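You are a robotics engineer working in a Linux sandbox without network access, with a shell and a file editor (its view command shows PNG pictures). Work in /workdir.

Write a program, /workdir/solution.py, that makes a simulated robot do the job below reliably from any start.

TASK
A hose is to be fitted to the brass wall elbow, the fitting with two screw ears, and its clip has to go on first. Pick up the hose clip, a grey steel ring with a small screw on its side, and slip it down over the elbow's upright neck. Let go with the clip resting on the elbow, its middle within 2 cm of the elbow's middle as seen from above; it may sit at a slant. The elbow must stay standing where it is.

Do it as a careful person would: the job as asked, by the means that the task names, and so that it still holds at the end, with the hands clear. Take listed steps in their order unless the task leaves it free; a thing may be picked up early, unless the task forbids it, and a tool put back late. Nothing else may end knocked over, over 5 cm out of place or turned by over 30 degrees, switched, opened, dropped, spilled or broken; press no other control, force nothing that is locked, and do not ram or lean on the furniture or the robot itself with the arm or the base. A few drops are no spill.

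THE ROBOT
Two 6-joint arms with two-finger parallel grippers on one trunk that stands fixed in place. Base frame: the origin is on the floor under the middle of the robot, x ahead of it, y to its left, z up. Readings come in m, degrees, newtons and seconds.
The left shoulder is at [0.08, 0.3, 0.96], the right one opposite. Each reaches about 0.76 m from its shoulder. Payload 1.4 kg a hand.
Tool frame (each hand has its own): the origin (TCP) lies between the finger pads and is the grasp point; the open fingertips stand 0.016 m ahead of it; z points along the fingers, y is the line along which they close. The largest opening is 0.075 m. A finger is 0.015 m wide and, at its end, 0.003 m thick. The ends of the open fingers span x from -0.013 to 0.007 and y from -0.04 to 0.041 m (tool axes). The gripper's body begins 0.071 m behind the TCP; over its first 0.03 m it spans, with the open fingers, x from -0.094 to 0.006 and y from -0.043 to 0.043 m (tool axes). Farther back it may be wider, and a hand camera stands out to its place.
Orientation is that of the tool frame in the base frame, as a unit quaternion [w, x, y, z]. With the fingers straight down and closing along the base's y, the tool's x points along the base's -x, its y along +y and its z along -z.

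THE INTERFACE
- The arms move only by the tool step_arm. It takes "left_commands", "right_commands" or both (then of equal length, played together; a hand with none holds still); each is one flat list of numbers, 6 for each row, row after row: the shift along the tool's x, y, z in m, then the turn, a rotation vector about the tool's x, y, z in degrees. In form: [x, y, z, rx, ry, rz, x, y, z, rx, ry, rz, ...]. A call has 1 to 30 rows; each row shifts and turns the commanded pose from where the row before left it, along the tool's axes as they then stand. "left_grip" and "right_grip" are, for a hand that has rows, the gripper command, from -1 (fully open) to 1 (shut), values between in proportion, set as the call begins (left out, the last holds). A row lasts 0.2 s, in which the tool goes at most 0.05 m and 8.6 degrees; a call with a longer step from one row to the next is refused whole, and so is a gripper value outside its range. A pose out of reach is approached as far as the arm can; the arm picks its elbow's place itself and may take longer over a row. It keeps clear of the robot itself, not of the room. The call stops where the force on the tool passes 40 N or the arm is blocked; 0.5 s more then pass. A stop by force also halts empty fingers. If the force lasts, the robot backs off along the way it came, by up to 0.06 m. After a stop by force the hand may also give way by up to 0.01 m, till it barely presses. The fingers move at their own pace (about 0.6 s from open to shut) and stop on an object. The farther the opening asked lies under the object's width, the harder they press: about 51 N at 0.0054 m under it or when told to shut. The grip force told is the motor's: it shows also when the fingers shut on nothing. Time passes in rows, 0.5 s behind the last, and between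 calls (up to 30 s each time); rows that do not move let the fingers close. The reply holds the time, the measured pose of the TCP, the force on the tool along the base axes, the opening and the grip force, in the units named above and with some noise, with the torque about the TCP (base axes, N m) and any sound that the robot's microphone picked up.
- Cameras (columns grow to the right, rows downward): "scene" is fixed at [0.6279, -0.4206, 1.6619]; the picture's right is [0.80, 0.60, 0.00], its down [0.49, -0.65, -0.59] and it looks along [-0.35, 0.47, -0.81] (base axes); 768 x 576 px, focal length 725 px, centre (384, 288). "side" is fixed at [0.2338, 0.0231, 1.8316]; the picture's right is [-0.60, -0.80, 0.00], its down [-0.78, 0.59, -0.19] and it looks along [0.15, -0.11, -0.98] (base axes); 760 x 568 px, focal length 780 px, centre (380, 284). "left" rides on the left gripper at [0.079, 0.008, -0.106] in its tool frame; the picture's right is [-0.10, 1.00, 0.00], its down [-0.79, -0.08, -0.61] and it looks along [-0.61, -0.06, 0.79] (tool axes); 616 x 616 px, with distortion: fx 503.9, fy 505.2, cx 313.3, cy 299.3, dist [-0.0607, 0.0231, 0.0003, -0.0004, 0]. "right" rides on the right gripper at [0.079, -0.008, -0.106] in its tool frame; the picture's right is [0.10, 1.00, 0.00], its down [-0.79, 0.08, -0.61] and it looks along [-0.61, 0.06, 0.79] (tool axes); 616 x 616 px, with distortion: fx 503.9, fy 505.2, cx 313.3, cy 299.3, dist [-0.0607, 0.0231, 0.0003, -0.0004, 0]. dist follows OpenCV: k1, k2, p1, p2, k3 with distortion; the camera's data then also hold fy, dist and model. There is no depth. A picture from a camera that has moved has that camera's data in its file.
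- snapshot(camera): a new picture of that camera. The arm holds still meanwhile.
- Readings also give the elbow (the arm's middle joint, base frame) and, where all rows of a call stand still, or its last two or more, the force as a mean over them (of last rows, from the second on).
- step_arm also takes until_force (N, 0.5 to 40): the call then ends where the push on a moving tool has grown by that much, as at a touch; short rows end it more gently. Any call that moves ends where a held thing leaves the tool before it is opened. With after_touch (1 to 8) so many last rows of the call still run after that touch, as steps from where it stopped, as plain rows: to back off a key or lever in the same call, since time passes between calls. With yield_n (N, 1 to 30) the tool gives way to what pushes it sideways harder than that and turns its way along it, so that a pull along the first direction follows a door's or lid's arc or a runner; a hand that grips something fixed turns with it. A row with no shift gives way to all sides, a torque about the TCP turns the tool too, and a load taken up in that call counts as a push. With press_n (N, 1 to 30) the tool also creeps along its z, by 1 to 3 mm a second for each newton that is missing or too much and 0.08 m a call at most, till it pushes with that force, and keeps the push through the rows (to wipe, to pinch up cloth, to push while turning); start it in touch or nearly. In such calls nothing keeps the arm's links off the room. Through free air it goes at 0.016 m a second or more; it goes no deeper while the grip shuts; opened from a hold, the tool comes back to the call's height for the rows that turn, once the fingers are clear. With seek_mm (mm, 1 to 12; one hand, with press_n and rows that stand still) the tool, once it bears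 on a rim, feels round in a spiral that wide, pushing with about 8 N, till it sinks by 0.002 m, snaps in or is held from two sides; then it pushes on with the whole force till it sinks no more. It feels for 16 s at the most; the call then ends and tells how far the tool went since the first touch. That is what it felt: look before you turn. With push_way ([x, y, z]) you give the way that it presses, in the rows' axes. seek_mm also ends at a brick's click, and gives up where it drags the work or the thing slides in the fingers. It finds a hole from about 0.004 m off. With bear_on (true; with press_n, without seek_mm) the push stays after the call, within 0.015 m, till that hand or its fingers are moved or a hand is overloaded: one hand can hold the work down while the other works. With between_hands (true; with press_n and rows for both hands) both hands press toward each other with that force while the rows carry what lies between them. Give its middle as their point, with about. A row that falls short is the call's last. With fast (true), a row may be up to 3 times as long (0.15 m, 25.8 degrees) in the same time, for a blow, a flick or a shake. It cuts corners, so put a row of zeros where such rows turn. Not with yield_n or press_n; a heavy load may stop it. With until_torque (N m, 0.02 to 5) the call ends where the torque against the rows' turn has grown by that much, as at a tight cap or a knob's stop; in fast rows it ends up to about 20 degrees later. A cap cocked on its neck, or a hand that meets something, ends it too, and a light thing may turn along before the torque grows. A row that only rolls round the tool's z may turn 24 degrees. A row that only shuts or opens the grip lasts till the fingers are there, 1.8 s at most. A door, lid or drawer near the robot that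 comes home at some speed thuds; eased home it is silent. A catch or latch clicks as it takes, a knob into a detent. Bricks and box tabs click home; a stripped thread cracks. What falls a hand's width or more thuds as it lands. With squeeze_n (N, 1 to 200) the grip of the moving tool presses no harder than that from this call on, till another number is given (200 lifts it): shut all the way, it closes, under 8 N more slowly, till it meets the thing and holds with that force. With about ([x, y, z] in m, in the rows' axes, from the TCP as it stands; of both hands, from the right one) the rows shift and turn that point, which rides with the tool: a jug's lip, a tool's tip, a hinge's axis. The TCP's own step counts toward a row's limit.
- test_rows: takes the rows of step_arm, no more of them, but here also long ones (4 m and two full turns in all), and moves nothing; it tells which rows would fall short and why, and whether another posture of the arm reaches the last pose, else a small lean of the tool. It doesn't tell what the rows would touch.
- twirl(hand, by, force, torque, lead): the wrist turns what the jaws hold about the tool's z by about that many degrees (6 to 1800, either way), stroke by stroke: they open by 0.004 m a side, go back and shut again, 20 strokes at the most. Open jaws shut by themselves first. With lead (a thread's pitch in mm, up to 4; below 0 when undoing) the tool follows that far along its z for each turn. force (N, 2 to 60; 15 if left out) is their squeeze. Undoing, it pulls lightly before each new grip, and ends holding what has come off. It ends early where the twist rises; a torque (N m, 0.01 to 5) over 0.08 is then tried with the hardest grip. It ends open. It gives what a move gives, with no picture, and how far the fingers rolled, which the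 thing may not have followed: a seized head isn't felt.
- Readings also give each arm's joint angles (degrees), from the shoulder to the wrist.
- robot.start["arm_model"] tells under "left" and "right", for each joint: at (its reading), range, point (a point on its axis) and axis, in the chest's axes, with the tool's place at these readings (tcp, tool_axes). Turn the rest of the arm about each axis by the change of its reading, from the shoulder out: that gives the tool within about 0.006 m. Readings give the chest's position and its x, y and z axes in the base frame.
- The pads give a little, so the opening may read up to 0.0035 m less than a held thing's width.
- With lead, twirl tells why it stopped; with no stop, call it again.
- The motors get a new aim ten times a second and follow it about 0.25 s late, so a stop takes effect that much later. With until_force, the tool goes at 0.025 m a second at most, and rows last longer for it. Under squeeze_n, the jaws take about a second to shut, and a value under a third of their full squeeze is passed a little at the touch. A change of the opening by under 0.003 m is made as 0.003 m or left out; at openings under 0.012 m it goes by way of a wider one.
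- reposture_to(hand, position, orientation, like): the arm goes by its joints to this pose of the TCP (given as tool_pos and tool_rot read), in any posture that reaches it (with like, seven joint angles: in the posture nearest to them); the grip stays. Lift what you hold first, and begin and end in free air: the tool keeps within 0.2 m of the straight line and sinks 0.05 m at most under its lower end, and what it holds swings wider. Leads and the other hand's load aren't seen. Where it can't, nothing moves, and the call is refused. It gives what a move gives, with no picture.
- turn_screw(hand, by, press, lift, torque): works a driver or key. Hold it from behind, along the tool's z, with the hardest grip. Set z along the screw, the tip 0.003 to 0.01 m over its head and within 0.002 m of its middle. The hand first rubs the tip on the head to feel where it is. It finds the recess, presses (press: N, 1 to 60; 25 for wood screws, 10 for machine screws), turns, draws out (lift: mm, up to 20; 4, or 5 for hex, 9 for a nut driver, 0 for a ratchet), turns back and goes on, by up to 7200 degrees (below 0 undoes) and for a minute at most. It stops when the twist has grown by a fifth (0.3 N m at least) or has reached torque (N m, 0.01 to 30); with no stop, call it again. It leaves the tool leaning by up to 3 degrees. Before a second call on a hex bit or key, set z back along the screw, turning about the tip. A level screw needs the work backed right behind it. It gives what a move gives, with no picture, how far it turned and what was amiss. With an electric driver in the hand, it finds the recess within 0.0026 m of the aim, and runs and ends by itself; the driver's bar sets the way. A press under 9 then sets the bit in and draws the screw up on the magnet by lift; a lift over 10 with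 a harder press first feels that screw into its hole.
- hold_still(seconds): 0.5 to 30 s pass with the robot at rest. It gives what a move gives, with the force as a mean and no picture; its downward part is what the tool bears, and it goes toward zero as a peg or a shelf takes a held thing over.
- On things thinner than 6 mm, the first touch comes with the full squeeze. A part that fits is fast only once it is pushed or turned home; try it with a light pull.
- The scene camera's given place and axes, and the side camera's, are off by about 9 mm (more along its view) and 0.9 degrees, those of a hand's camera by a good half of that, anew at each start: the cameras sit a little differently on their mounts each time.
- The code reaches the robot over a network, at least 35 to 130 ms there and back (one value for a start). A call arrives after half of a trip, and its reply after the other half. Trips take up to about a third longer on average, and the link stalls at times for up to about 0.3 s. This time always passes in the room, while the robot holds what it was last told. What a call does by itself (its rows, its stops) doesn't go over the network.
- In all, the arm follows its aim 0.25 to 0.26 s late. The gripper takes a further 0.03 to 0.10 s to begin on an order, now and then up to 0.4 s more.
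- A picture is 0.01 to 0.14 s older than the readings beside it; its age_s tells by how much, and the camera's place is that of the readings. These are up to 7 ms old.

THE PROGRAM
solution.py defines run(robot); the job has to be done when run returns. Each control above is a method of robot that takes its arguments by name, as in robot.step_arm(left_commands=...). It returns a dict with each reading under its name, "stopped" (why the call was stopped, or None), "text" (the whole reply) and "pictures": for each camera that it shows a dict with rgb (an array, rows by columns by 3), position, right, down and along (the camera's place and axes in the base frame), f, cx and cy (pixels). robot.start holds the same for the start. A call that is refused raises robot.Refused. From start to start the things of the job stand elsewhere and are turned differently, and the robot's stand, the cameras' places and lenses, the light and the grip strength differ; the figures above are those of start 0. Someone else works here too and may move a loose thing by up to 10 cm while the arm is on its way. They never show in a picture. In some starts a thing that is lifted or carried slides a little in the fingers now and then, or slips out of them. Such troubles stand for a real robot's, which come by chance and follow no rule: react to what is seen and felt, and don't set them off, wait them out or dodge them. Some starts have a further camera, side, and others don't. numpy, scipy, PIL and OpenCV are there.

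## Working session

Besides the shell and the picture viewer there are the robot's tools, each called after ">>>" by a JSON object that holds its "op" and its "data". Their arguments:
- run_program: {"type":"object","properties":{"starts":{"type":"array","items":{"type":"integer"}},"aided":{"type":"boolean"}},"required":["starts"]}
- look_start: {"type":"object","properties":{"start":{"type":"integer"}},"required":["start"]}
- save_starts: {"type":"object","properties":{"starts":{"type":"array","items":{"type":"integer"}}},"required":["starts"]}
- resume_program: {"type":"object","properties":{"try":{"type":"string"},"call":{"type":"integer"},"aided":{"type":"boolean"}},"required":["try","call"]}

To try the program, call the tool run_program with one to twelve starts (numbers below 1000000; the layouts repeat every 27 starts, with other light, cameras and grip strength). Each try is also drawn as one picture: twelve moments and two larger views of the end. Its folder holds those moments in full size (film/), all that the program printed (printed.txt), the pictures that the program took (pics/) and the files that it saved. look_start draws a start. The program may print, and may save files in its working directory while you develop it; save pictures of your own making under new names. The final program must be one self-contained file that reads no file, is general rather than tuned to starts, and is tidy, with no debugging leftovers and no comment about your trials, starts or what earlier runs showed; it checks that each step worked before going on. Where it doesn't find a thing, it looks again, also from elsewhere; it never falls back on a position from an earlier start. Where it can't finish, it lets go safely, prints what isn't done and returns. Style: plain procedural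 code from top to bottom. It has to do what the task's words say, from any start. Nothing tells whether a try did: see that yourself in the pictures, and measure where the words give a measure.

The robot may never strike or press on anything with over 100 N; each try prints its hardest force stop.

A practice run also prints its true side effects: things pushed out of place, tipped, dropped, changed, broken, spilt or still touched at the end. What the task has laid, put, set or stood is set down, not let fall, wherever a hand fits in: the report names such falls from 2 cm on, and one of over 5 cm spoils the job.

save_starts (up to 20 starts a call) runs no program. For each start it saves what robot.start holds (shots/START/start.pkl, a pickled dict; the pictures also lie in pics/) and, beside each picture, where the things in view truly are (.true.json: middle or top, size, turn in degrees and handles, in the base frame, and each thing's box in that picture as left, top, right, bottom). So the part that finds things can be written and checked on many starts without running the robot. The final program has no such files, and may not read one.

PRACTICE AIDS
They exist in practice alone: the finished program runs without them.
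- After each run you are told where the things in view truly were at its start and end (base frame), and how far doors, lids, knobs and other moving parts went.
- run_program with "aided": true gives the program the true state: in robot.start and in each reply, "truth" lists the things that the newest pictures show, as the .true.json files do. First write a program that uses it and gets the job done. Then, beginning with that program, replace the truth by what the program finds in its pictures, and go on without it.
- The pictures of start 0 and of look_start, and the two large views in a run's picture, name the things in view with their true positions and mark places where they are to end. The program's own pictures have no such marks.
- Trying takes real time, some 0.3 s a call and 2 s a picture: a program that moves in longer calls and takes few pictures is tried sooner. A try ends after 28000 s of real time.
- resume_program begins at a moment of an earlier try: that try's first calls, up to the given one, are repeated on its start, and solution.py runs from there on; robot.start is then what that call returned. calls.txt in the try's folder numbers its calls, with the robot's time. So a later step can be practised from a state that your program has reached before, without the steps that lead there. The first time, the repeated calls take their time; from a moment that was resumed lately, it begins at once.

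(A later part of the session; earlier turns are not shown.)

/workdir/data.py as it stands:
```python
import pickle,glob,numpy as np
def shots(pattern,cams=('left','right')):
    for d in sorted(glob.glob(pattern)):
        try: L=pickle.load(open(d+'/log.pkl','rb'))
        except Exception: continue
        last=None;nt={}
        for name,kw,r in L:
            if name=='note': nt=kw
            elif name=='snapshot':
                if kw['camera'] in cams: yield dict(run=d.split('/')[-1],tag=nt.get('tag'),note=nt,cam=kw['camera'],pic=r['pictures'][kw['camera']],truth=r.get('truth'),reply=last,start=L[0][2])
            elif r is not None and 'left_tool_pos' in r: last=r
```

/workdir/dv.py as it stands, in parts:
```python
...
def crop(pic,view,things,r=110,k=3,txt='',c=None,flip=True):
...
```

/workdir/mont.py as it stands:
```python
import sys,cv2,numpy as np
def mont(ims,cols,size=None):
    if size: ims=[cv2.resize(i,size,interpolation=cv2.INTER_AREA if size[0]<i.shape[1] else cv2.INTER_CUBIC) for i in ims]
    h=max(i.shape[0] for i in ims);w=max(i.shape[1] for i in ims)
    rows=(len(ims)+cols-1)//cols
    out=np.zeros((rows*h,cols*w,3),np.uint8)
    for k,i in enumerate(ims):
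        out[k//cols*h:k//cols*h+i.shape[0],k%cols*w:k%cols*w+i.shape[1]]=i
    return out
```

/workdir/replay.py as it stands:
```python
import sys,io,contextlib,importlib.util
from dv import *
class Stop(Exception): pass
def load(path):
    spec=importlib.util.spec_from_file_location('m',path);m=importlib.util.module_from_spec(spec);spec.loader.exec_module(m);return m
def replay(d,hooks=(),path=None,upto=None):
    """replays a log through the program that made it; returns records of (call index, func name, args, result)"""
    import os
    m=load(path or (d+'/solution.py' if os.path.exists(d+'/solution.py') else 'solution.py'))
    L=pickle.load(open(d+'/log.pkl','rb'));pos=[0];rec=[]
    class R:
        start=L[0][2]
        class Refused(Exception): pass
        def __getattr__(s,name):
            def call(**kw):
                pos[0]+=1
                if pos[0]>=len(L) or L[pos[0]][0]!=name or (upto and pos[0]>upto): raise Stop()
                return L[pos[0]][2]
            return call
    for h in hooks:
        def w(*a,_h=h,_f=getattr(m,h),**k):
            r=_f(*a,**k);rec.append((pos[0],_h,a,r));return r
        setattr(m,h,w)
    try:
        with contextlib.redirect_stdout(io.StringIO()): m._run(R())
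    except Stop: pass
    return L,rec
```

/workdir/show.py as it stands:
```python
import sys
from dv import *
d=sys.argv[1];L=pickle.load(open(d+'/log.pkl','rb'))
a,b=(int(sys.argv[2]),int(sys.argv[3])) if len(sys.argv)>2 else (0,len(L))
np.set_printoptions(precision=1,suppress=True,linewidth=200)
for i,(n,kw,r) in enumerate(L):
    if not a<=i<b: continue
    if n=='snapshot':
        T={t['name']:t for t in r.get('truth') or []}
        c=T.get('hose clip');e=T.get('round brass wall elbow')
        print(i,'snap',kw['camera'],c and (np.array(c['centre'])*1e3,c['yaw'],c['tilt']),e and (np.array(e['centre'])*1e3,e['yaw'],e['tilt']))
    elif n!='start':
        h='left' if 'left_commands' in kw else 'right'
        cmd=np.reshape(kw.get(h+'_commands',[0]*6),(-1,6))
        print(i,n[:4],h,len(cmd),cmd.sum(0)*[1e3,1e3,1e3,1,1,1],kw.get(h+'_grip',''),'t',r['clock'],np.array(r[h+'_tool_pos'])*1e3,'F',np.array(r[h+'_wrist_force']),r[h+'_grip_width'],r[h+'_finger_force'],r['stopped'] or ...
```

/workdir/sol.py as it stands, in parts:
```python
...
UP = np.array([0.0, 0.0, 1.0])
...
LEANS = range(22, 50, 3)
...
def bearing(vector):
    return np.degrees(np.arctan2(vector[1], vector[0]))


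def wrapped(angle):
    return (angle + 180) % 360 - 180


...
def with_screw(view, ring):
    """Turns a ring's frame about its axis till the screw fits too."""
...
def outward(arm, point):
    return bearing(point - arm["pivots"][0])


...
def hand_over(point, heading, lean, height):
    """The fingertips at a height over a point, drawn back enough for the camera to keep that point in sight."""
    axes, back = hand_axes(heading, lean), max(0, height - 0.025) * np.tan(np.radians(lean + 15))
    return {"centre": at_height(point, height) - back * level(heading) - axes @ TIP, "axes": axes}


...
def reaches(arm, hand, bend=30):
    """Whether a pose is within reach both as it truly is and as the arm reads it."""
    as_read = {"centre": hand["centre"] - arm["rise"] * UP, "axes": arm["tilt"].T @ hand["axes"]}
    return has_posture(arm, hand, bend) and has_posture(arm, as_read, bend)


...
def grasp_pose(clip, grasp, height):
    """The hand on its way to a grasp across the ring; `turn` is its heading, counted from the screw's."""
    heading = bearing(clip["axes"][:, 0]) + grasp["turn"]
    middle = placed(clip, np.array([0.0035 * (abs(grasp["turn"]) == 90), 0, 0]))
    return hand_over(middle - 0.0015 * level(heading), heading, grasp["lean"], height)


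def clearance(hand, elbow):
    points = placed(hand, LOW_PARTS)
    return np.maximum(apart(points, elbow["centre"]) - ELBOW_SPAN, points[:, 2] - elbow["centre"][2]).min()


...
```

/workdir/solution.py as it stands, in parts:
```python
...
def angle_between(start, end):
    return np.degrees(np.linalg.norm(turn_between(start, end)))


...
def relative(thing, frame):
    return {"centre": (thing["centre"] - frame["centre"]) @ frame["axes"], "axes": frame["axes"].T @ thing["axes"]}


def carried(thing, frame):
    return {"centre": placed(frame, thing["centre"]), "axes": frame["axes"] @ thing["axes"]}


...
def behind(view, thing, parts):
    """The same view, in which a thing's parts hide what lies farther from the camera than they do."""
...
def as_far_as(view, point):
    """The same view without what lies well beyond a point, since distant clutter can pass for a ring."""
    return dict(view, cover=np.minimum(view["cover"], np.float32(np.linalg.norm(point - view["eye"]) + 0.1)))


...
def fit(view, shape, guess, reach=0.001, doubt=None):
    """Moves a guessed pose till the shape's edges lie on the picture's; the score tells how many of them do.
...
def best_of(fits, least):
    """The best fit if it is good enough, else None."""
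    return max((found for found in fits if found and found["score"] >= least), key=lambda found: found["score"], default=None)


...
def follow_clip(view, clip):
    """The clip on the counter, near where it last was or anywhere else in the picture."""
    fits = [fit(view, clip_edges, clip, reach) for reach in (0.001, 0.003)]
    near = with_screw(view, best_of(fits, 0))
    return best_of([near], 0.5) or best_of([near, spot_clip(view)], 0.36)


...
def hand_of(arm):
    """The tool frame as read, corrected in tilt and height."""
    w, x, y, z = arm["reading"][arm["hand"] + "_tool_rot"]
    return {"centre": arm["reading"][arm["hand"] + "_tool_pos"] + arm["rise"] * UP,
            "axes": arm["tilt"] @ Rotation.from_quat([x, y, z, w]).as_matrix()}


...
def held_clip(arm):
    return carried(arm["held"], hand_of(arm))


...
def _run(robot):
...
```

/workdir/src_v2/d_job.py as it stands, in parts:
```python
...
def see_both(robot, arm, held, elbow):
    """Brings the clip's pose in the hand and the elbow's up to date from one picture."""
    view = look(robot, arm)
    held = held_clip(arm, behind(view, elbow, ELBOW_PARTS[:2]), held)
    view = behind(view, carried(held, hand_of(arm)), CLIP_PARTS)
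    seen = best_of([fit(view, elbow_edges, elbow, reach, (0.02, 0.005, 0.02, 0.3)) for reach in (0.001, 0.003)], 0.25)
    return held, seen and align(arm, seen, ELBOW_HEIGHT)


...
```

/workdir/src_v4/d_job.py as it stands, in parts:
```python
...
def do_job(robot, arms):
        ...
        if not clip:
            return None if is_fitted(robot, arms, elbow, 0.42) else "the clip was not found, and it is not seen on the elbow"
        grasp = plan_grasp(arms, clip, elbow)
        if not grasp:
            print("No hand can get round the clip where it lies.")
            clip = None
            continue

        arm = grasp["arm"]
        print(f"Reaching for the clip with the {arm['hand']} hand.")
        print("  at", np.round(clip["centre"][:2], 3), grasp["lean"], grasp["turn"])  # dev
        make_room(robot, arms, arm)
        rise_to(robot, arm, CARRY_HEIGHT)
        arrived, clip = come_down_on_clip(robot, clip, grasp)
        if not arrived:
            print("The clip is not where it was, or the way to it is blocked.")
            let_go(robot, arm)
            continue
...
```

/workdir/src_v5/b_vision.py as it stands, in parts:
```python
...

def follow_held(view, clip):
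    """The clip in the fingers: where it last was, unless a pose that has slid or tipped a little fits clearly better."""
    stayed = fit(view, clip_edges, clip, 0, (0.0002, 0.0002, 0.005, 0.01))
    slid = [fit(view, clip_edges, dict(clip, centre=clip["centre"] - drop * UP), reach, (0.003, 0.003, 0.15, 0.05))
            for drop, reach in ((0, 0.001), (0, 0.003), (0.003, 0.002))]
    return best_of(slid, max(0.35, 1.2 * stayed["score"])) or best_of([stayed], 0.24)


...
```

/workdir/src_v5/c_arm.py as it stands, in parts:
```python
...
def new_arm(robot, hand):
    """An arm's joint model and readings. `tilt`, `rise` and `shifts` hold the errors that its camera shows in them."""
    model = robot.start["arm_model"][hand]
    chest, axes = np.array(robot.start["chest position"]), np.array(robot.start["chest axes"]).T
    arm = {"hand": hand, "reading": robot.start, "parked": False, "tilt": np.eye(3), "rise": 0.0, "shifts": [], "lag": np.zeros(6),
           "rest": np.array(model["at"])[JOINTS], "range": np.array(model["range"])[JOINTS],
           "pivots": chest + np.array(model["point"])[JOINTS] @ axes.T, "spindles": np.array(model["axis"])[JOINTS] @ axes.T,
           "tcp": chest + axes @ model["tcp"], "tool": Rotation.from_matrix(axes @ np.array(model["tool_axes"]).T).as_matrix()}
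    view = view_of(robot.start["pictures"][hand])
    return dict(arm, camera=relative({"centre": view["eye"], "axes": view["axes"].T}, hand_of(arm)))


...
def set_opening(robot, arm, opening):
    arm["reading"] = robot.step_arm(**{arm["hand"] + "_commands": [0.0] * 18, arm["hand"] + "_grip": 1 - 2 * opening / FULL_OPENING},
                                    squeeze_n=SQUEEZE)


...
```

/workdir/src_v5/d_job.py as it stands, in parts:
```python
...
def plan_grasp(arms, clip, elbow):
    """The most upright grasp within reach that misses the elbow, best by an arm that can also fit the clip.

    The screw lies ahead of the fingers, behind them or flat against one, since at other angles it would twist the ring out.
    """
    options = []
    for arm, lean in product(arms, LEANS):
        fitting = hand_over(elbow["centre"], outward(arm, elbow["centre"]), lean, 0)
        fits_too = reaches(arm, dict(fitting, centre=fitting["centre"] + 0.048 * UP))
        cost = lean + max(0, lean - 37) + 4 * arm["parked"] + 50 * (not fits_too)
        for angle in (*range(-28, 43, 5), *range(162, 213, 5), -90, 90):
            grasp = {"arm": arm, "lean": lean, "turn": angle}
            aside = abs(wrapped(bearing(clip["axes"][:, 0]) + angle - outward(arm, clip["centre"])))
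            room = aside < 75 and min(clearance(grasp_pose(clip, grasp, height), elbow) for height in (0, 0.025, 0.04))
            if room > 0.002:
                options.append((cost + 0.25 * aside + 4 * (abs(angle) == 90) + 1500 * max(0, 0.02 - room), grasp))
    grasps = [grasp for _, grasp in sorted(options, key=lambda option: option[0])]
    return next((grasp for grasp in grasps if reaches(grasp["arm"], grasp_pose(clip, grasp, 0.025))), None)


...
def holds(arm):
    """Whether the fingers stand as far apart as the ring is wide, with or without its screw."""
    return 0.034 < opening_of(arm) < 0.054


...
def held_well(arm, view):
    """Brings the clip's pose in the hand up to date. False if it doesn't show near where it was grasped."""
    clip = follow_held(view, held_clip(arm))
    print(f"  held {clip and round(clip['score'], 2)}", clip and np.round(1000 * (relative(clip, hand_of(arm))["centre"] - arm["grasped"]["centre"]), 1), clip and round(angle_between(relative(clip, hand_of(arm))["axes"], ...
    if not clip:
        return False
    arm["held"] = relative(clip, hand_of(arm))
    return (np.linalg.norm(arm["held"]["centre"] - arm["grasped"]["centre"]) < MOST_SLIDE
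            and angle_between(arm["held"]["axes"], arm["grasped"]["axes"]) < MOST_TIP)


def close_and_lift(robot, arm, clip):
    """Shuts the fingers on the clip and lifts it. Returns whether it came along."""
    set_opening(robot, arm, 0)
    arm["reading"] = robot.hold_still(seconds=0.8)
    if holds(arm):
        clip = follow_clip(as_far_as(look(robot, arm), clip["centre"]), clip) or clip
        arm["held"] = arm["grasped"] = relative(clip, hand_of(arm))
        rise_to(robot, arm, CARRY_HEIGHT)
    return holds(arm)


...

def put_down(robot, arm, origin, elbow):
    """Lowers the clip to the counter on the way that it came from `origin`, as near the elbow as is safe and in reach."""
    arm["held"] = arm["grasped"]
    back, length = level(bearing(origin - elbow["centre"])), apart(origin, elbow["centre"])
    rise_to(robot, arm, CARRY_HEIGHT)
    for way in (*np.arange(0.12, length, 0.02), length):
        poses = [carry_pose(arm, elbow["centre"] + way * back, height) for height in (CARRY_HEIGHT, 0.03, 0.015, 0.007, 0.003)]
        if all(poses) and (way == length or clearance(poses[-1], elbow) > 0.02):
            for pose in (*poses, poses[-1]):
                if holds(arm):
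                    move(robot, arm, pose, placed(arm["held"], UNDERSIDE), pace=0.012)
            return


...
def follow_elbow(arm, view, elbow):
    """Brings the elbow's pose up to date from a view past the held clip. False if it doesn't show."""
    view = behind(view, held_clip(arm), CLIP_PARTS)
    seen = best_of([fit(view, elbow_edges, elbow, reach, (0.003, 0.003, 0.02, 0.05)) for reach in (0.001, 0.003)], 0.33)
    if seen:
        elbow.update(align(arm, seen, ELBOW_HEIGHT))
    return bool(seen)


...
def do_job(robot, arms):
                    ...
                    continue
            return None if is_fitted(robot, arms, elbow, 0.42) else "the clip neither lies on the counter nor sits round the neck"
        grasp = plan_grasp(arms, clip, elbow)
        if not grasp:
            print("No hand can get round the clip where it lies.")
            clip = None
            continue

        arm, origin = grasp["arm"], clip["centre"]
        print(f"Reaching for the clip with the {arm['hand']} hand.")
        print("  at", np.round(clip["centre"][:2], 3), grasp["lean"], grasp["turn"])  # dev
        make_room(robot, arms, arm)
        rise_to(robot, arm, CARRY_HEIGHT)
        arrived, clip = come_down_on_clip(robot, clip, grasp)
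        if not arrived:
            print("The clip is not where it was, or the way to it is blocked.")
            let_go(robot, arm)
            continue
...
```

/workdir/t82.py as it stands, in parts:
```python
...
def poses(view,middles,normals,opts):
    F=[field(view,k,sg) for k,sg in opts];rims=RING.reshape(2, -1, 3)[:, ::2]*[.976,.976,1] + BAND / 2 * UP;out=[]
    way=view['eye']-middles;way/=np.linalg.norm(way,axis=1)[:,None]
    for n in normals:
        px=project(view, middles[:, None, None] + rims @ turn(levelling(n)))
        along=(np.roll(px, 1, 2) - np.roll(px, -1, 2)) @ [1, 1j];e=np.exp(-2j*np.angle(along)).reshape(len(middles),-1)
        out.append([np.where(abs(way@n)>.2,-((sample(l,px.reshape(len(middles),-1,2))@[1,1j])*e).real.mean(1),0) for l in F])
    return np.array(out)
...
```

```bash
cd /workdir && export OMP_NUM_THREADS=1; head -3 runs/028_start269/trace.txt; grep -h " at \[" runs/028_*/trace.txt; cat > t94.py <<'E'
from replay import *
d=sys.argv[1];show=list(map(int,sys.argv[2:]))
m=load(d+'/solution.py');L=pickle.load(open(d+'/log.pkl','rb'));pos=[0];ims=[];last={}
class R:
    start=L[0][2]
    class Refused(Exception): pass
    def __getattr__(s,name):
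        def call(**kw):
            pos[0]+=1
            if pos[0]>max(show) or L[pos[0]][0]!=name: raise Stop()
            return L[pos[0]][2]
        return call
fe,hw,pg=m.follow_elbow,m.held_well,m.plan_grasp
def follow_elbow(arm,view,elbow):
    if pos[0] in show:
        v=m.behind(view,m.held_clip(arm),m.CLIP_PARTS)
        f=best_of([fit(v,elbow_edges,elbow,reach,(0.003,0.003,0.02,0.05)) for reach in(.001,.003)],0)
        print(pos[0],'elbow',round(f['score'],2),np.round((f['centre']-elbow['centre'])*1e3,1))
        pic=list(L[pos[0]][2]['pictures'].values())[0];ims.append(crop(pic,view,[(elbow_edges,f),(clip_edges,m.held_clip(arm))],r=110,k=2,txt=str(pos[0])))
    return fe(arm,view,elbow)
def held_well(arm,view):
    r=hw(arm,view)
    if pos[0] in show and not r:
        pic=list(L[pos[0]][2]['pictures'].values())[0];ims.append(crop(pic,view,[(clip_edges,m.held_clip(arm))],r=110,k=2,txt=str(pos[0])))
    return r
def plan_grasp(arms,clip,elbow):
    S.append((pos[0],[dict(a,reading={k:v for k,v in a['reading'].items() if k!='pictures'}) for a in arms],clip,dict(elbow)));return pg(arms,clip,elbow)
S=[]
m.follow_elbow,m.held_well,m.plan_grasp=follow_elbow,held_well,plan_grasp;m.print=lambda *a:0
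try: m._run(R())
except Stop: pass
pickle.dump(S,open(d+'/plans.pkl','wb'))
if ims: cv2.imwrite('v/a.png',mont(ims,3))
E
python t94.py runs/028_start269 76 78 92 105 148 165 166
```

```text
[10] Reaching for the clip with the right hand.
[10]   at [0.579 0.044] 43 167
[13]   fingertips 73.8 mm over the counter, 16.2 mm off the way, score 0.42
[10]   at [0.481 0.118] 34 162
[11]   at [ 0.654 -0.323] 37 -90
[11]   at [ 0.542 -0.089] 22 90
[10]   at [0.485 0.067] 28 -90
[10]   at [ 0.579 -0.067] 40 162
[11]   at [ 0.576 -0.153] 28 162
[16]   at [ 0.574 -0.207] 28 162
[18]   at [ 0.574 -0.233] 28 90
[11]   at [ 0.521 -0.194] 37 -90
[10]   at [ 0.576 -0.081] 34 212
[17]   at [ 0.611 -0.113] 40 212
[13]   at [ 0.562 -0.025] 31 -13
[10]   at [0.448 0.127] 31 162
[11]   at [ 0.556 -0.199] 22 90
[16]   at [ 0.521 -0.242] 25 162
[44]   at [ 0.52  -0.218] 25 90
[10]   at [0.579 0.044] 43 167
[42]   at [0.59 0.05] 49 162
[124]   at [0.589 0.054] 46 167
[165]   at [0.586 0.059] 34 90
76 elbow 0.37 [ 0.3 -0.   0.2]
78 elbow 0.33 [-0.3  0.4 -0.1]
92 elbow 0.26 [ 0.6 -0.7 -0.1]
105 elbow 0.31 [ 0.6  0.5 -0. ]
```

View /workdir/v/a.png

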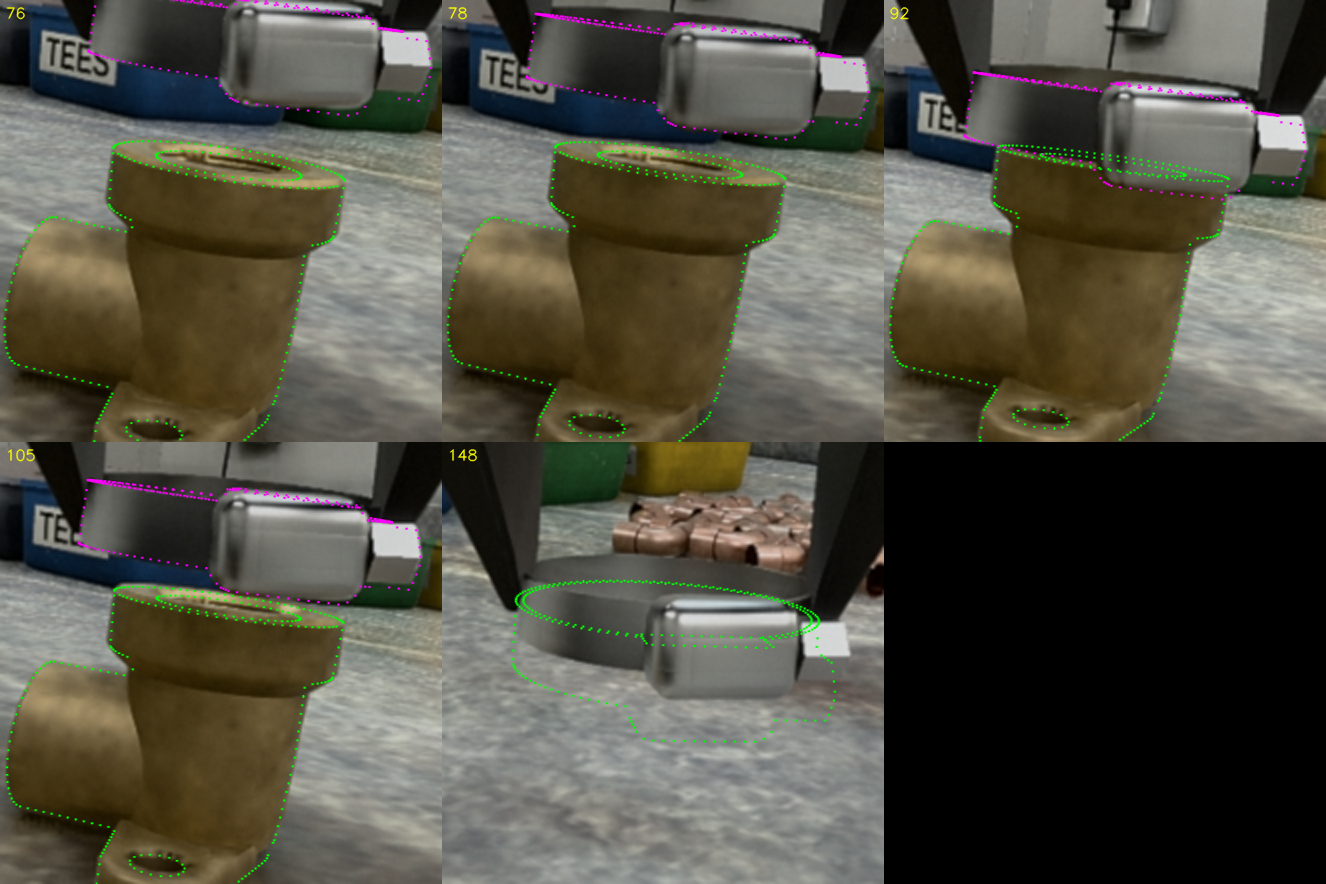

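```bash
cd /workdir && export OMP_NUM_THREADS=1; cat > t95.py <<'E'
from dv import *
import sys
for i,arms,clip,elbow in pickle.load(open(sys.argv[1]+'/plans.pkl','rb')):
    print('call',i,np.round(clip['centre'],3),round(bearing(clip['axes'][:,0])))
    for arm in arms:
        rows=[]
        for lean in LEANS:
            fitting=hand_over(elbow["centre"],outward(arm,elbow["centre"]),lean,0)
            ft=reaches(arm,dict(fitting,centre=fitting["centre"]+0.048*UP))
            for angle in (*range(-28,43,5),*range(162,213,5),-90,90):
                g={"arm":arm,"lean":lean,"turn":angle}
                aside=wrapped(bearing(clip["axes"][:,0])+angle-outward(arm,clip["centre"]))
                if abs(aside)>100: continue
                room=min(clearance(grasp_pose(clip,g,h),elbow) for h in(0,.025,.04))
                if room>.002 and reaches(arm,grasp_pose(clip,g,.025)):
                    rows.append((round(lean+max(0,lean-37)+4*arm['parked']+50*(not ft)+.25*abs(aside)+4*(abs(angle)==90)+1500*max(0,.02-room),1),lean,angle,round(aside),round(room*1e3),ft))
        print(' ',arm['hand'],sorted(rows)[:5])
E
python t95.py runs/028_start269; sed -n 1,14p runs/028_start269/trace.txt; python show.py runs/028_start269 140 150 | cut -c1-150
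```

```text
call 10 [0.579 0.044 0.91 ] -134
  left [(np.float64(56.5), 34, 90, -18, 11, True), (np.float64(70.2), 37, 90, -18, 4, True)]
  right [(np.float64(53.3), 43, 167, -1, 39, True), (np.float64(54.0), 43, 172, 4, 43, True), (np.float64(54.5), 43, 162, -6, 36, True), (np.float64(55.2), 43, 177, 9, 46, True), (np.float64(56.5), 43, 182, 14, 50, True)]
call 42 [0.59 0.05 0.91] -121
  left [(np.float64(67.1), 37, 90, -6, 4, True)]
  right [(np.float64(66.8), 49, 162, 7, 46, True), (np.float64(68.1), 49, 167, 12, 50, True), (np.float64(69.3), 49, 172, 17, 54, True), (np.float64(70.6), 49, 177, 22, 56, True)]
call 124 [0.589 0.054 0.91 ] -131
  left [(np.float64(69.6), 37, 90, -16, 4, True)]
  right [(np.float64(59.6), 46, 167, 2, 39, True), (np.float64(59.7), 46, 162, -3, 35, True), (np.float64(60.8), 46, 172, 7, 42, True), (np.float64(62.1), 46, 177, 12, 45, True), (np.float64(63.3), 46, 182, 17, 49, True)]
call 165 [0.586 0.059 0.91 ] -129
  left [(np.float64(55.6), 34, 90, -15, 11, True), (np.float64(69.3), 37, 90, -15, 4, True), (np.float64(82.5), 43, 90, -15, 3, True)]
  right [(np.float64(65.4), 49, 162, -2, 31, True), (np.float64(65.9), 49, 167, 3, 34, True), (np.float64(67.1), 49, 172, 8, 38, True), (np.float64(68.4), 49, 177, 13, 42, True), (np.float64(69.6), 49, 182, 18, 46, True)]
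[10] Reaching for the clip with the right hand.
[10]   at [0.579 0.044] 43 167
[13]   fingertips 73.8 mm over the counter, 16.2 mm off the way, score 0.42
[15]   fingertips 58.2 mm over the counter, 20.6 mm off the way, score 0.50
[17]   fingertips 40.9 mm over the counter, 1.1 mm off the way, score 0.49
[20]   fingertips 27.5 mm over the counter, 5.7 mm off the way, score 0.46
[22]   fingertips 15.9 mm over the counter, 0.3 mm off the way, score 0.48
[24]   fingertips 9.7 mm over the counter, 1.0 mm off the way, score 0.50
[26]   fingertips 10.5 mm over the counter, 0.5 mm off the way, score 0.49
[28]   fingertips 2.0 mm over the counter, 0.6 mm off the way, score 0.51
[33] The clip is not in the fingers.
[42] Reaching for the clip with the right hand.
[42]   at [0.59 0.05] 49 162
[45]   fingertips 70.2 mm over the counter, 26.3 mm off the way, score 0.38
140 snap right (array([584.,  46., 906.]), -40.0, 0) (array([489., 125., 917.]), -147.0, 0)
141 step right 2 [1.9 0.4 2.3 0.  0.  0. ]  t 330.9 [582.9  40.8 915.2] F [7.5 4.4 0.4] 0.0653 0.0 
142 snap right (array([584.,  46., 906.]), -40.0, 0) (array([489., 125., 917.]), -147.0, 0)
143 step right 3 [0. 0. 0. 0. 0. 0.] 1.0 t 338.6 [583.7  41.6 920.1] F [4.  2.  0.8] 0.0391 24.6 
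144 hold right 1 [0. 0. 0. 0. 0. 0.]  t 340.1 [583.7  41.7 920. ] F [4.3 1.8 0.5] 0.0391 24.5 
145 snap right (array([587.,  47., 910.]), -35.0, 0) (array([489., 125., 917.]), -147.0, 0)
146 step right 6 [-17.8   2.7 -55.4  -0.    0.7   0. ]  t 346.9 [563.5  28.3 963.2] F [-7.2 -4.2 -4.4] 0.0391 24.2 
147 step right 3 [ -8.8   0.5 -14.    0.   -0.8  -0.1]  t 348.1 [562.2  26.9 977.9] F [ 3.6  2.2 -1.9] 0.0391 24.0 
148 snap right (array([565.,  33., 968.]), -35.0, 1) (array([489., 125., 917.]), -147.0, 0)
149 step right 3 [-12.9   5.   11.6   2.9  -3.8   2.7]  t 349.8 [571.6  40.8 986.5] F [-6.4 -5.4 -3.6] 0.0391 24.0 
```

```bash
cd /workdir && export OMP_NUM_THREADS=1; cat > t96.py <<'E'
# post-close fits: from the pose on the counter and from the pose relative to the hand before closing
from replay import *
import glob,os
from multiprocessing import Pool
def one(d):
    if os.path.exists(d+'/close.pkl'): return
    m=load(d+'/solution.py');L=pickle.load(open(d+'/log.pkl','rb'));pos=[0];out=[];last={}
    class R:
        start=L[0][2]
        class Refused(Exception): pass
        def __getattr__(s,name):
            def call(**kw):
                pos[0]+=1
                if pos[0]>=len(L) or L[pos[0]][0]!=name: raise Stop()
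                return L[pos[0]][2]
            return call
    cl,lk,hw=m.close_and_lift,m.look,m.held_well
    def look(robot,arm):
        v=lk(robot,arm)
        if last.get('before') is not None:
            out.append(dict(i=pos[0],view=v,hand=m.hand_of(arm),before=last['before'],clip=last['clip'],pic=list(L[pos[0]][2]['pictures'].values())[0]));last['before']=None
        return v
    def close_and_lift(robot,arm,clip):
        last.update(before=m.hand_of(arm),clip=clip);n=len(out);r=cl(robot,arm,clip);last['before']=None
        if len(out)>n: out[-1].update(grasped=arm['grasped'],later=[])
        return r
    def held_well(arm,view):
        r=hw(arm,view);out[-1]['later'].append((r,arm['held']))
        if len(out[-1]['later'])==1: out[-1].update(view2=view,hand2=m.hand_of(arm),pic2=list(L[pos[0]][2]['pictures'].values())[0])
        return r
    m.look,m.close_and_lift,m.held_well=look,close_and_lift,held_well;m.print=lambda *a:0
    try: m._run(R())
    except Stop: pass
    pickle.dump(out,open(d+'/close.pkl','wb'))
if __name__=='__main__':
    Pool(2).map(one,sorted((d for p in sys.argv[1:] for d in glob.glob('runs/'+p) if os.path.exists(d+'/log.pkl')),reverse=True),1)
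E
cat > t97.py <<'E'
from dv import *
import glob
np.set_printoptions(precision=1,suppress=True,linewidth=200,sign=' ',floatmode='fixed')
ims=[]
for f in sorted(glob.glob('runs/*/close.pkl')):
    for c in pickle.load(open(f,'rb')):
        v=as_far_as(c['view'],c['clip']['centre']);g2=carried(relative(c['clip'],c['before']),c['hand'])
        a=follow_clip(v,c['clip']);b=follow_clip(v,g2);G=carried(c['grasped'],c['hand'])
        d=lambda x,y:x and ('%.2f'%x.get('score',0),(x['centre']-y['centre'])*1e3,round(angle_between(x['axes'],y['axes'])))
        lean=np.degrees(np.arccos(-c['hand']['axes'][2,2]))
        print(f[5:-10],c['i'],'lean %.0f'%lean,'hand moved',(c['hand']['centre']-c['before']['centre'])*1e3,'A',d(a,c['clip']),'B',d(b,c['clip']),'later',c['later'] and d(carried(c['later'][0][1],c['hand']),G)[1:])
        if lean>44: ims.append(crop(c['pic'],v,[(clip_edges,G)]+([(clip_edges,b)] if b else []),r=110,k=2,txt=str(c['i'])))
if ims: cv2.imwrite('v/a.png',mont(ims,3))
E
time python t96.py '028_*'; python t97.py
```

```text
028_start246 30 lean 34 hand moved [-0.3  0.1 -0.3] A ('0.55', array([ 0.1,  1.2, -0.2]), 1) B ('0.55', array([ 0.1,  1.2, -0.2]), 1) later (array([ 0.0,  0.1,  0.0]), 0)
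028_start248 27 lean 37 hand moved [-1.2  0.6  0.8] A ('0.54', array([-0.6, -0.9,  1.0]), 1) B ('0.54', array([-0.7, -0.9,  1.0]), 1) later (array([ 0.1,  0.0, -0.0]), 1)
028_start250 31 lean 23 hand moved [ 0.8  0.2  2.6] A ('0.66', array([ 0.5, -0.2,  0.1]), 0) B ('0.66', array([ 0.5, -0.2,  0.1]), 0) later (array([ 0.0, -0.0,  0.0]), 0)
028_start252 28 lean 28 hand moved [ 1.3 -0.8 -0.4] A ('0.62', array([-0.7, -1.6, -0.1]), 0) B ('0.62', array([-0.7, -1.6, -0.1]), 0) later (array([ 0.2, -0.1, -0.1]), 1)
028_start254 31 lean 40 hand moved [ 0.4  0.3  4.5] A ('0.42', array([-0.4,  0.2, -0.0]), 0) B ('0.42', array([-0.4,  0.1, -0.0]), 0) later (array([ 0.0,  0.1,  0.0]), 0)
028_start255 36 lean 28 hand moved [ 0.2  0.2 -0.2] A ('0.69', array([-0.0,  1.7,  0.4]), 0) B ('0.69', array([-0.0,  1.7,  0.4]), 0) later (array([ 0.0, -0.0, -0.0]), 0)
028_start256 31 lean 37 hand moved [ 0.5  0.0 -0.2] A ('0.49', array([-0.0, -1.1, -0.1]), 1) B ('0.49', array([-0.0, -1.1, -0.1]), 1) later (array([-0.1, -0.1,  0.1]), 0)
028_start258 39 lean 40 hand moved [-1.0  0.3 -0.7] A ('0.41', array([-0.6, -1.5, -0.3]), 1) B ('0.41', array([-0.6, -1.5, -0.3]), 1) later (array([-0.1, -0.1,  0.0]), 0)
028_start261 36 lean 32 hand moved [ 0.3 -0.5 -0.3] A ('0.49', array([-0.0,  0.0, -0.3]), 4) B ('0.49', array([-0.0,  0.0, -0.3]), 4) later (array([ 0.1, -0.0,  0.0]), 0)
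028_start264 28 lean 30 hand moved [-0.2 -0.2 -0.3] A ('0.50', array([ 0.3,  0.5,  0.2]), 1) B ('0.50', array([ 0.3,  0.5,  0.2]), 1) later (array([ 0.4,  0.0, -0.8]), 4)
028_start266 36 lean 25 hand moved [-0.5  0.1 -1.1] A ('0.48', array([-0.7,  0.5,  0.0]), 1) B ('0.48', array([-0.7,  0.5,  0.0]), 1) later []
028_start266 64 lean 25 hand moved [-0.3  0.1 -0.8] A ('0.65', array([-0.0,  0.5,  0.4]), 0) B ('0.65', array([-0.0,  0.5,  0.4]), 0) later (array([-0.0, -0.0, -0.8]), 1)
028_start269 31 lean 43 hand moved [ 0.2  0.5  1.8] A ('0.43', array([ 1.8,  1.2,  0.2]), 7) B ('0.43', array([ 1.9,  1.2,  0.2]), 7) later []
028_start269 65 lean 50 hand moved [ 0.1  0.2 -0.3] A None B None later (array([-1.5, -1.6, -1.8]), 6)
028_start269 145 lean 46 hand moved [ 0.8  0.9  4.8] A None B ('0.38', array([ 1.9,  1.7,  3.9]), 4) later (array([ 0.0,  0.0,  0.0]), 0)
028_start269 183 lean 34 hand moved [ 0.2 -0.4 -1.2] A ('0.66', array([-0.1,  1.3, -0.6]), 2) B ('0.66', array([-0.1,  1.3, -0.6]), 2) later (array([ 0.0, -0.0, -0.0]), 0)
real	5m40.628s
user	10m42.206s
sys	0m10.899s
```

```bash
cd /workdir && export OMP_NUM_THREADS=1; cat > t98.py <<'E'
from dv import *
import glob
np.set_printoptions(precision=1,suppress=True,linewidth=200,sign=' ',floatmode='fixed')
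ims=[]
d=lambda x,y:x and ('%.2f'%x.get('score',0),(x['centre']-y['centre'])*1e3,round(angle_between(x['axes'],y['axes'])))
for c in pickle.load(open('runs/028_start269/close.pkl','rb'))[:3]:
    v=as_far_as(c['view'],c['clip']['centre']);g2=carried(relative(c['clip'],c['before']),c['hand'])
    for g in(c['clip'],g2):
        for doubt in(None,(0.003,0.003,0.03,0.15)):
            fits=[fit(v,clip_edges,g,r,doubt) for r in(.001,.003)];n=with_screw(v,best_of(fits,0))
            print(c['i'],doubt,[d(f,c['clip']) for f in fits+[n]])
    ims.append(crop(c['pic'],v,[(clip_edges,c['clip'])],r=110,k=2,txt=str(c['i'])))
    ims.append(crop(c['pic'],v,[(clip_edges,best_of(fits,0))],r=110,k=2,txt=str(c['i'])))
cv2.imwrite('v/a.png',mont(ims[::2]+ims[1::2],3))
E
python t98.py
```

```text
31 None [('0.40', array([ 1.6,  0.9,  0.3]), 2), ('0.43', array([ 1.9,  1.2,  0.2]), 7), ('0.43', array([ 1.8,  1.2,  0.2]), 7)]
31 (0.003, 0.003, 0.03, 0.15) [('0.40', array([ 1.6,  1.0,  0.3]), 2), ('0.43', array([ 1.7,  1.1,  0.2]), 6), ('0.43', array([ 1.8,  1.2,  0.2]), 7)]
31 None [('0.43', array([ 1.7,  1.1,  0.2]), 6), ('0.43', array([ 1.9,  1.2,  0.2]), 7), ('0.43', array([ 1.9,  1.2,  0.2]), 7)]
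31 (0.003, 0.003, 0.03, 0.15) [('0.43', array([ 1.7,  1.0,  0.3]), 6), ('0.43', array([ 1.8,  1.1,  0.2]), 7), ('0.43', array([ 1.9,  1.2,  0.2]), 7)]
65 None [('0.34', array([-1.5, -0.1,  0.0]), 1), ('0.34', array([-1.6, -0.1,  0.0]), 1), ('0.34', array([-1.6, -0.1,  0.0]), 1)]
65 (0.003, 0.003, 0.03, 0.15) [('0.34', array([-1.5, -0.1,  0.0]), 1), ('0.34', array([-1.5, -0.1,  0.0]), 1), ('0.34', array([-1.5, -0.1,  0.0]), 1)]
65 None [('0.34', array([-1.5, -0.1,  0.0]), 1), ('0.34', array([-1.6, -0.1,  0.0]), 1), ('0.34', array([-1.5, -0.1,  0.0]), 1)]
65 (0.003, 0.003, 0.03, 0.15) [('0.34', array([-1.5, -0.1,  0.0]), 1), ('0.34', array([-1.5, -0.1,  0.0]), 1), ('0.34', array([-1.5, -0.1,  0.0]), 1)]
145 None [('0.13', array([ 3.6,  3.4, -2.3]), 10), ('0.25', array([ 0.6, -0.5,  0.6]), 11), ('0.24', array([ 0.9, -0.3,  0.6]), 142)]
145 (0.003, 0.003, 0.03, 0.15) [('0.14', array([-1.1, -1.9, -0.8]), 5), ('0.38', array([ 1.8,  1.7,  3.9]), 4), ('0.38', array([ 1.9,  1.7,  3.9]), 4)]
145 None [('0.38', array([ 1.9,  1.7,  3.9]), 4), ('0.38', array([ 1.9,  1.7,  3.9]), 4), ('0.38', array([ 1.9,  1.7,  3.9]), 4)]
145 (0.003, 0.003, 0.03, 0.15) [('0.38', array([ 1.8,  1.6,  3.9]), 4), ('0.38', array([ 1.9,  1.7,  3.9]), 4), ('0.38', array([ 1.9,  1.7,  3.9]), 4)]
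```

View /workdir/v/a.png

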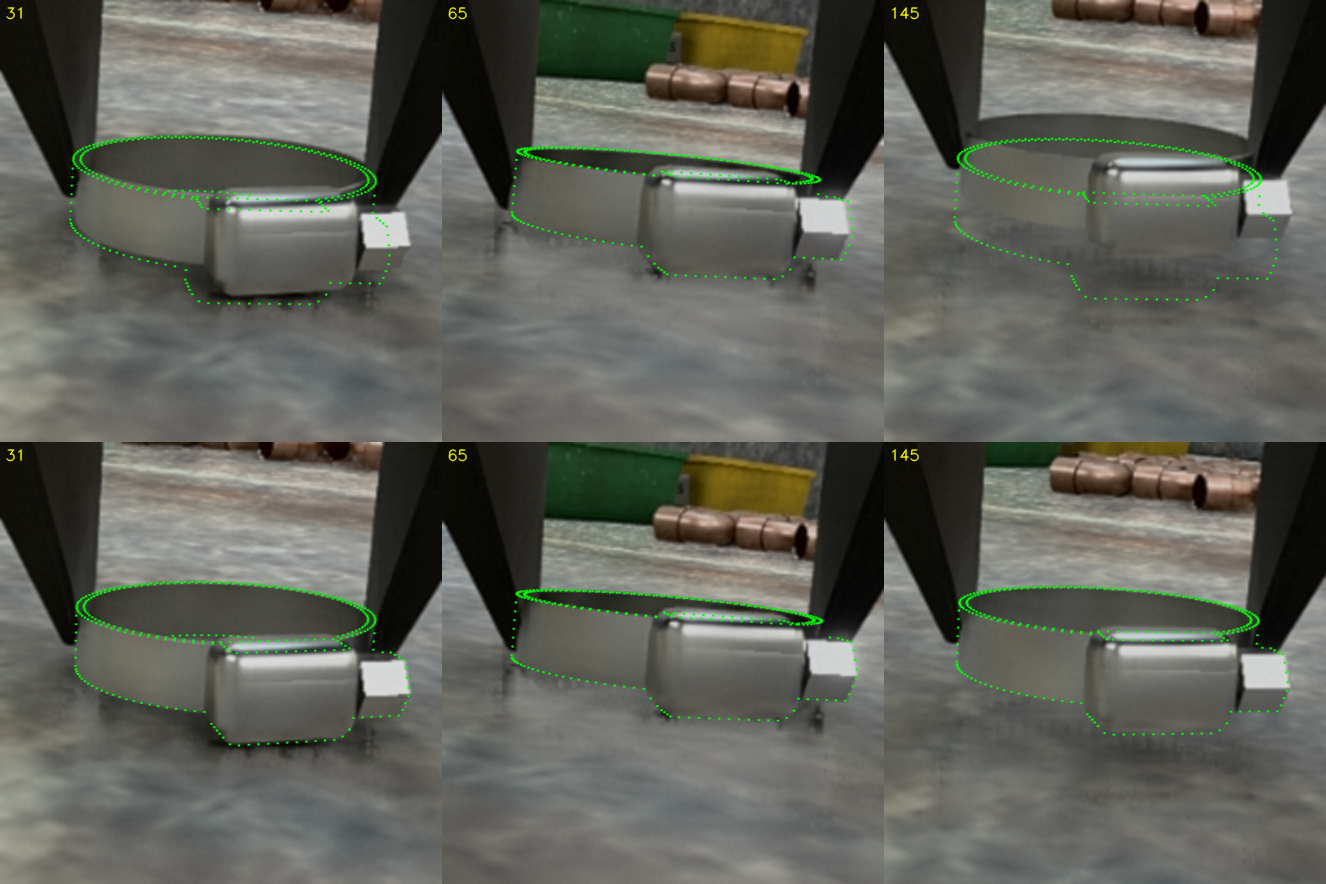

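```bash
cd /workdir && export OMP_NUM_THREADS=1; python - <<'E'
p='src/b_vision.py';s=open(p).read()
s=s.replace('''def follow_held(view, clip):''','''def follow_grasped(view, guesses):
    """The clip just after the fingers have shut on it, near one of these poses."""
    fits = [fit(view, clip_edges, guess, reach, (0.003, 0.003, 0.03, 0.15)) for guess in guesses for reach in (0.001, 0.003)]
    return best_of([with_screw(view, best_of(fits, 0))], 0.28)


def follow_held(view, clip):''')
open(p,'w').write(s)
p='src/d_job.py';s=open(p).read()
s=s.replace('''    set_opening(robot, arm, 0)
    arm["reading"] = robot.hold_still(seconds=0.8)
    if holds(arm):
        clip = follow_clip(as_far_as(look(robot, arm), clip["centre"]), clip) or clip
''','''    arm["held"] = relative(clip, hand_of(arm))
    set_opening(robot, arm, 0)
    arm["reading"] = robot.hold_still(seconds=0.8)
    if holds(arm):
        clip = follow_grasped(as_far_as(look(robot, arm), clip["centre"]), (clip, held_clip(arm))) or clip
''')
s=s.replace("for reach in (0.001, 0.003)], 0.33)","for reach in (0.001, 0.003)], 0.25)")
s=s.replace('''4 * arm["parked"] + 50 * (not fits_too)''','''4 * arm["parked"] + 10 * arm["setbacks"] + 50 * (not fits_too)''')
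s=s.replace('''            put_down(robot, arm, origin, elbow)
            elbow = None
''','''            put_down(robot, arm, origin, elbow)
            arm["setbacks"] += 1
            elbow = None
''')
s=s.replace('''        arm, origin = grasp["arm"], clip["centre"]
''','''        arm = grasp["arm"]
''')
open(p,'w').write(s)
p='src/c_arm.py';s=open(p).read()
s=s.replace('''    arm = {"hand": hand, "reading": robot.start, "parked": False, "tilt": np.eye(3), "rise": 0.0, "shifts": [], "lag": np.zeros(6),
''','''    arm = {"hand": hand, "reading": robot.start, "parked": False, "setbacks": 0,
           "tilt": np.eye(3), "rise": 0.0, "shifts": [], "lag": np.zeros(6),
''')
open(p,'w').write(s)
E
./build.sh; cat > t99.py <<'E'
from dv import *
import glob
np.set_printoptions(precision=1,suppress=True,linewidth=200,sign=' ',floatmode='fixed')
d=lambda x,y:x and ('%.2f'%x.get('score',0),(x['centre']-y['centre'])*1e3,round(angle_between(x['axes'],y['axes'])))
for f in sorted(glob.glob('runs/*/close.pkl')):
    for c in pickle.load(open(f,'rb')):
        v=as_far_as(c['view'],c['clip']['centre']);g2=carried(relative(c['clip'],c['before']),c['hand'])
        print(f[5:-10],c['i'],d(follow_grasped(v,(c['clip'],g2)),carried(c['grasped'],c['hand'])))
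E
python t99.py
```

```text
028_start246 30 ('0.55', array([-0.0,  0.0,  0.0]), 0)
028_start248 27 ('0.54', array([-0.0, -0.0,  0.0]), 0)
028_start250 31 ('0.66', array([ 0.0,  0.0, -0.0]), 0)
028_start252 28 ('0.62', array([-0.0,  0.0,  0.0]), 0)
028_start254 31 ('0.42', array([ 0.0, -0.0,  0.0]), 0)
028_start255 36 ('0.69', array([ 0.0, -0.0, -0.0]), 0)
028_start256 31 ('0.49', array([-0.0,  0.0,  0.0]), 0)
028_start258 39 ('0.42', array([-0.0,  0.0,  0.0]), 0)
028_start261 36 ('0.49', array([-0.0, -0.0,  0.0]), 0)
028_start264 28 ('0.50', array([ 0.0,  0.0, -0.0]), 0)
028_start266 36 ('0.48', array([ 0.0,  0.0,  0.0]), 0)
028_start266 64 ('0.65', array([-0.0, -0.0,  0.0]), 0)
028_start269 31 ('0.43', array([ 0.0,  0.0, -0.0]), 0)
028_start269 65 ('0.34', array([-1.5, -0.1,  0.0]), 1)
028_start269 145 ('0.38', array([ 1.9,  1.7,  3.9]), 4)
028_start269 183 ('0.66', array([-0.0,  0.0,  0.0]), 0)
```

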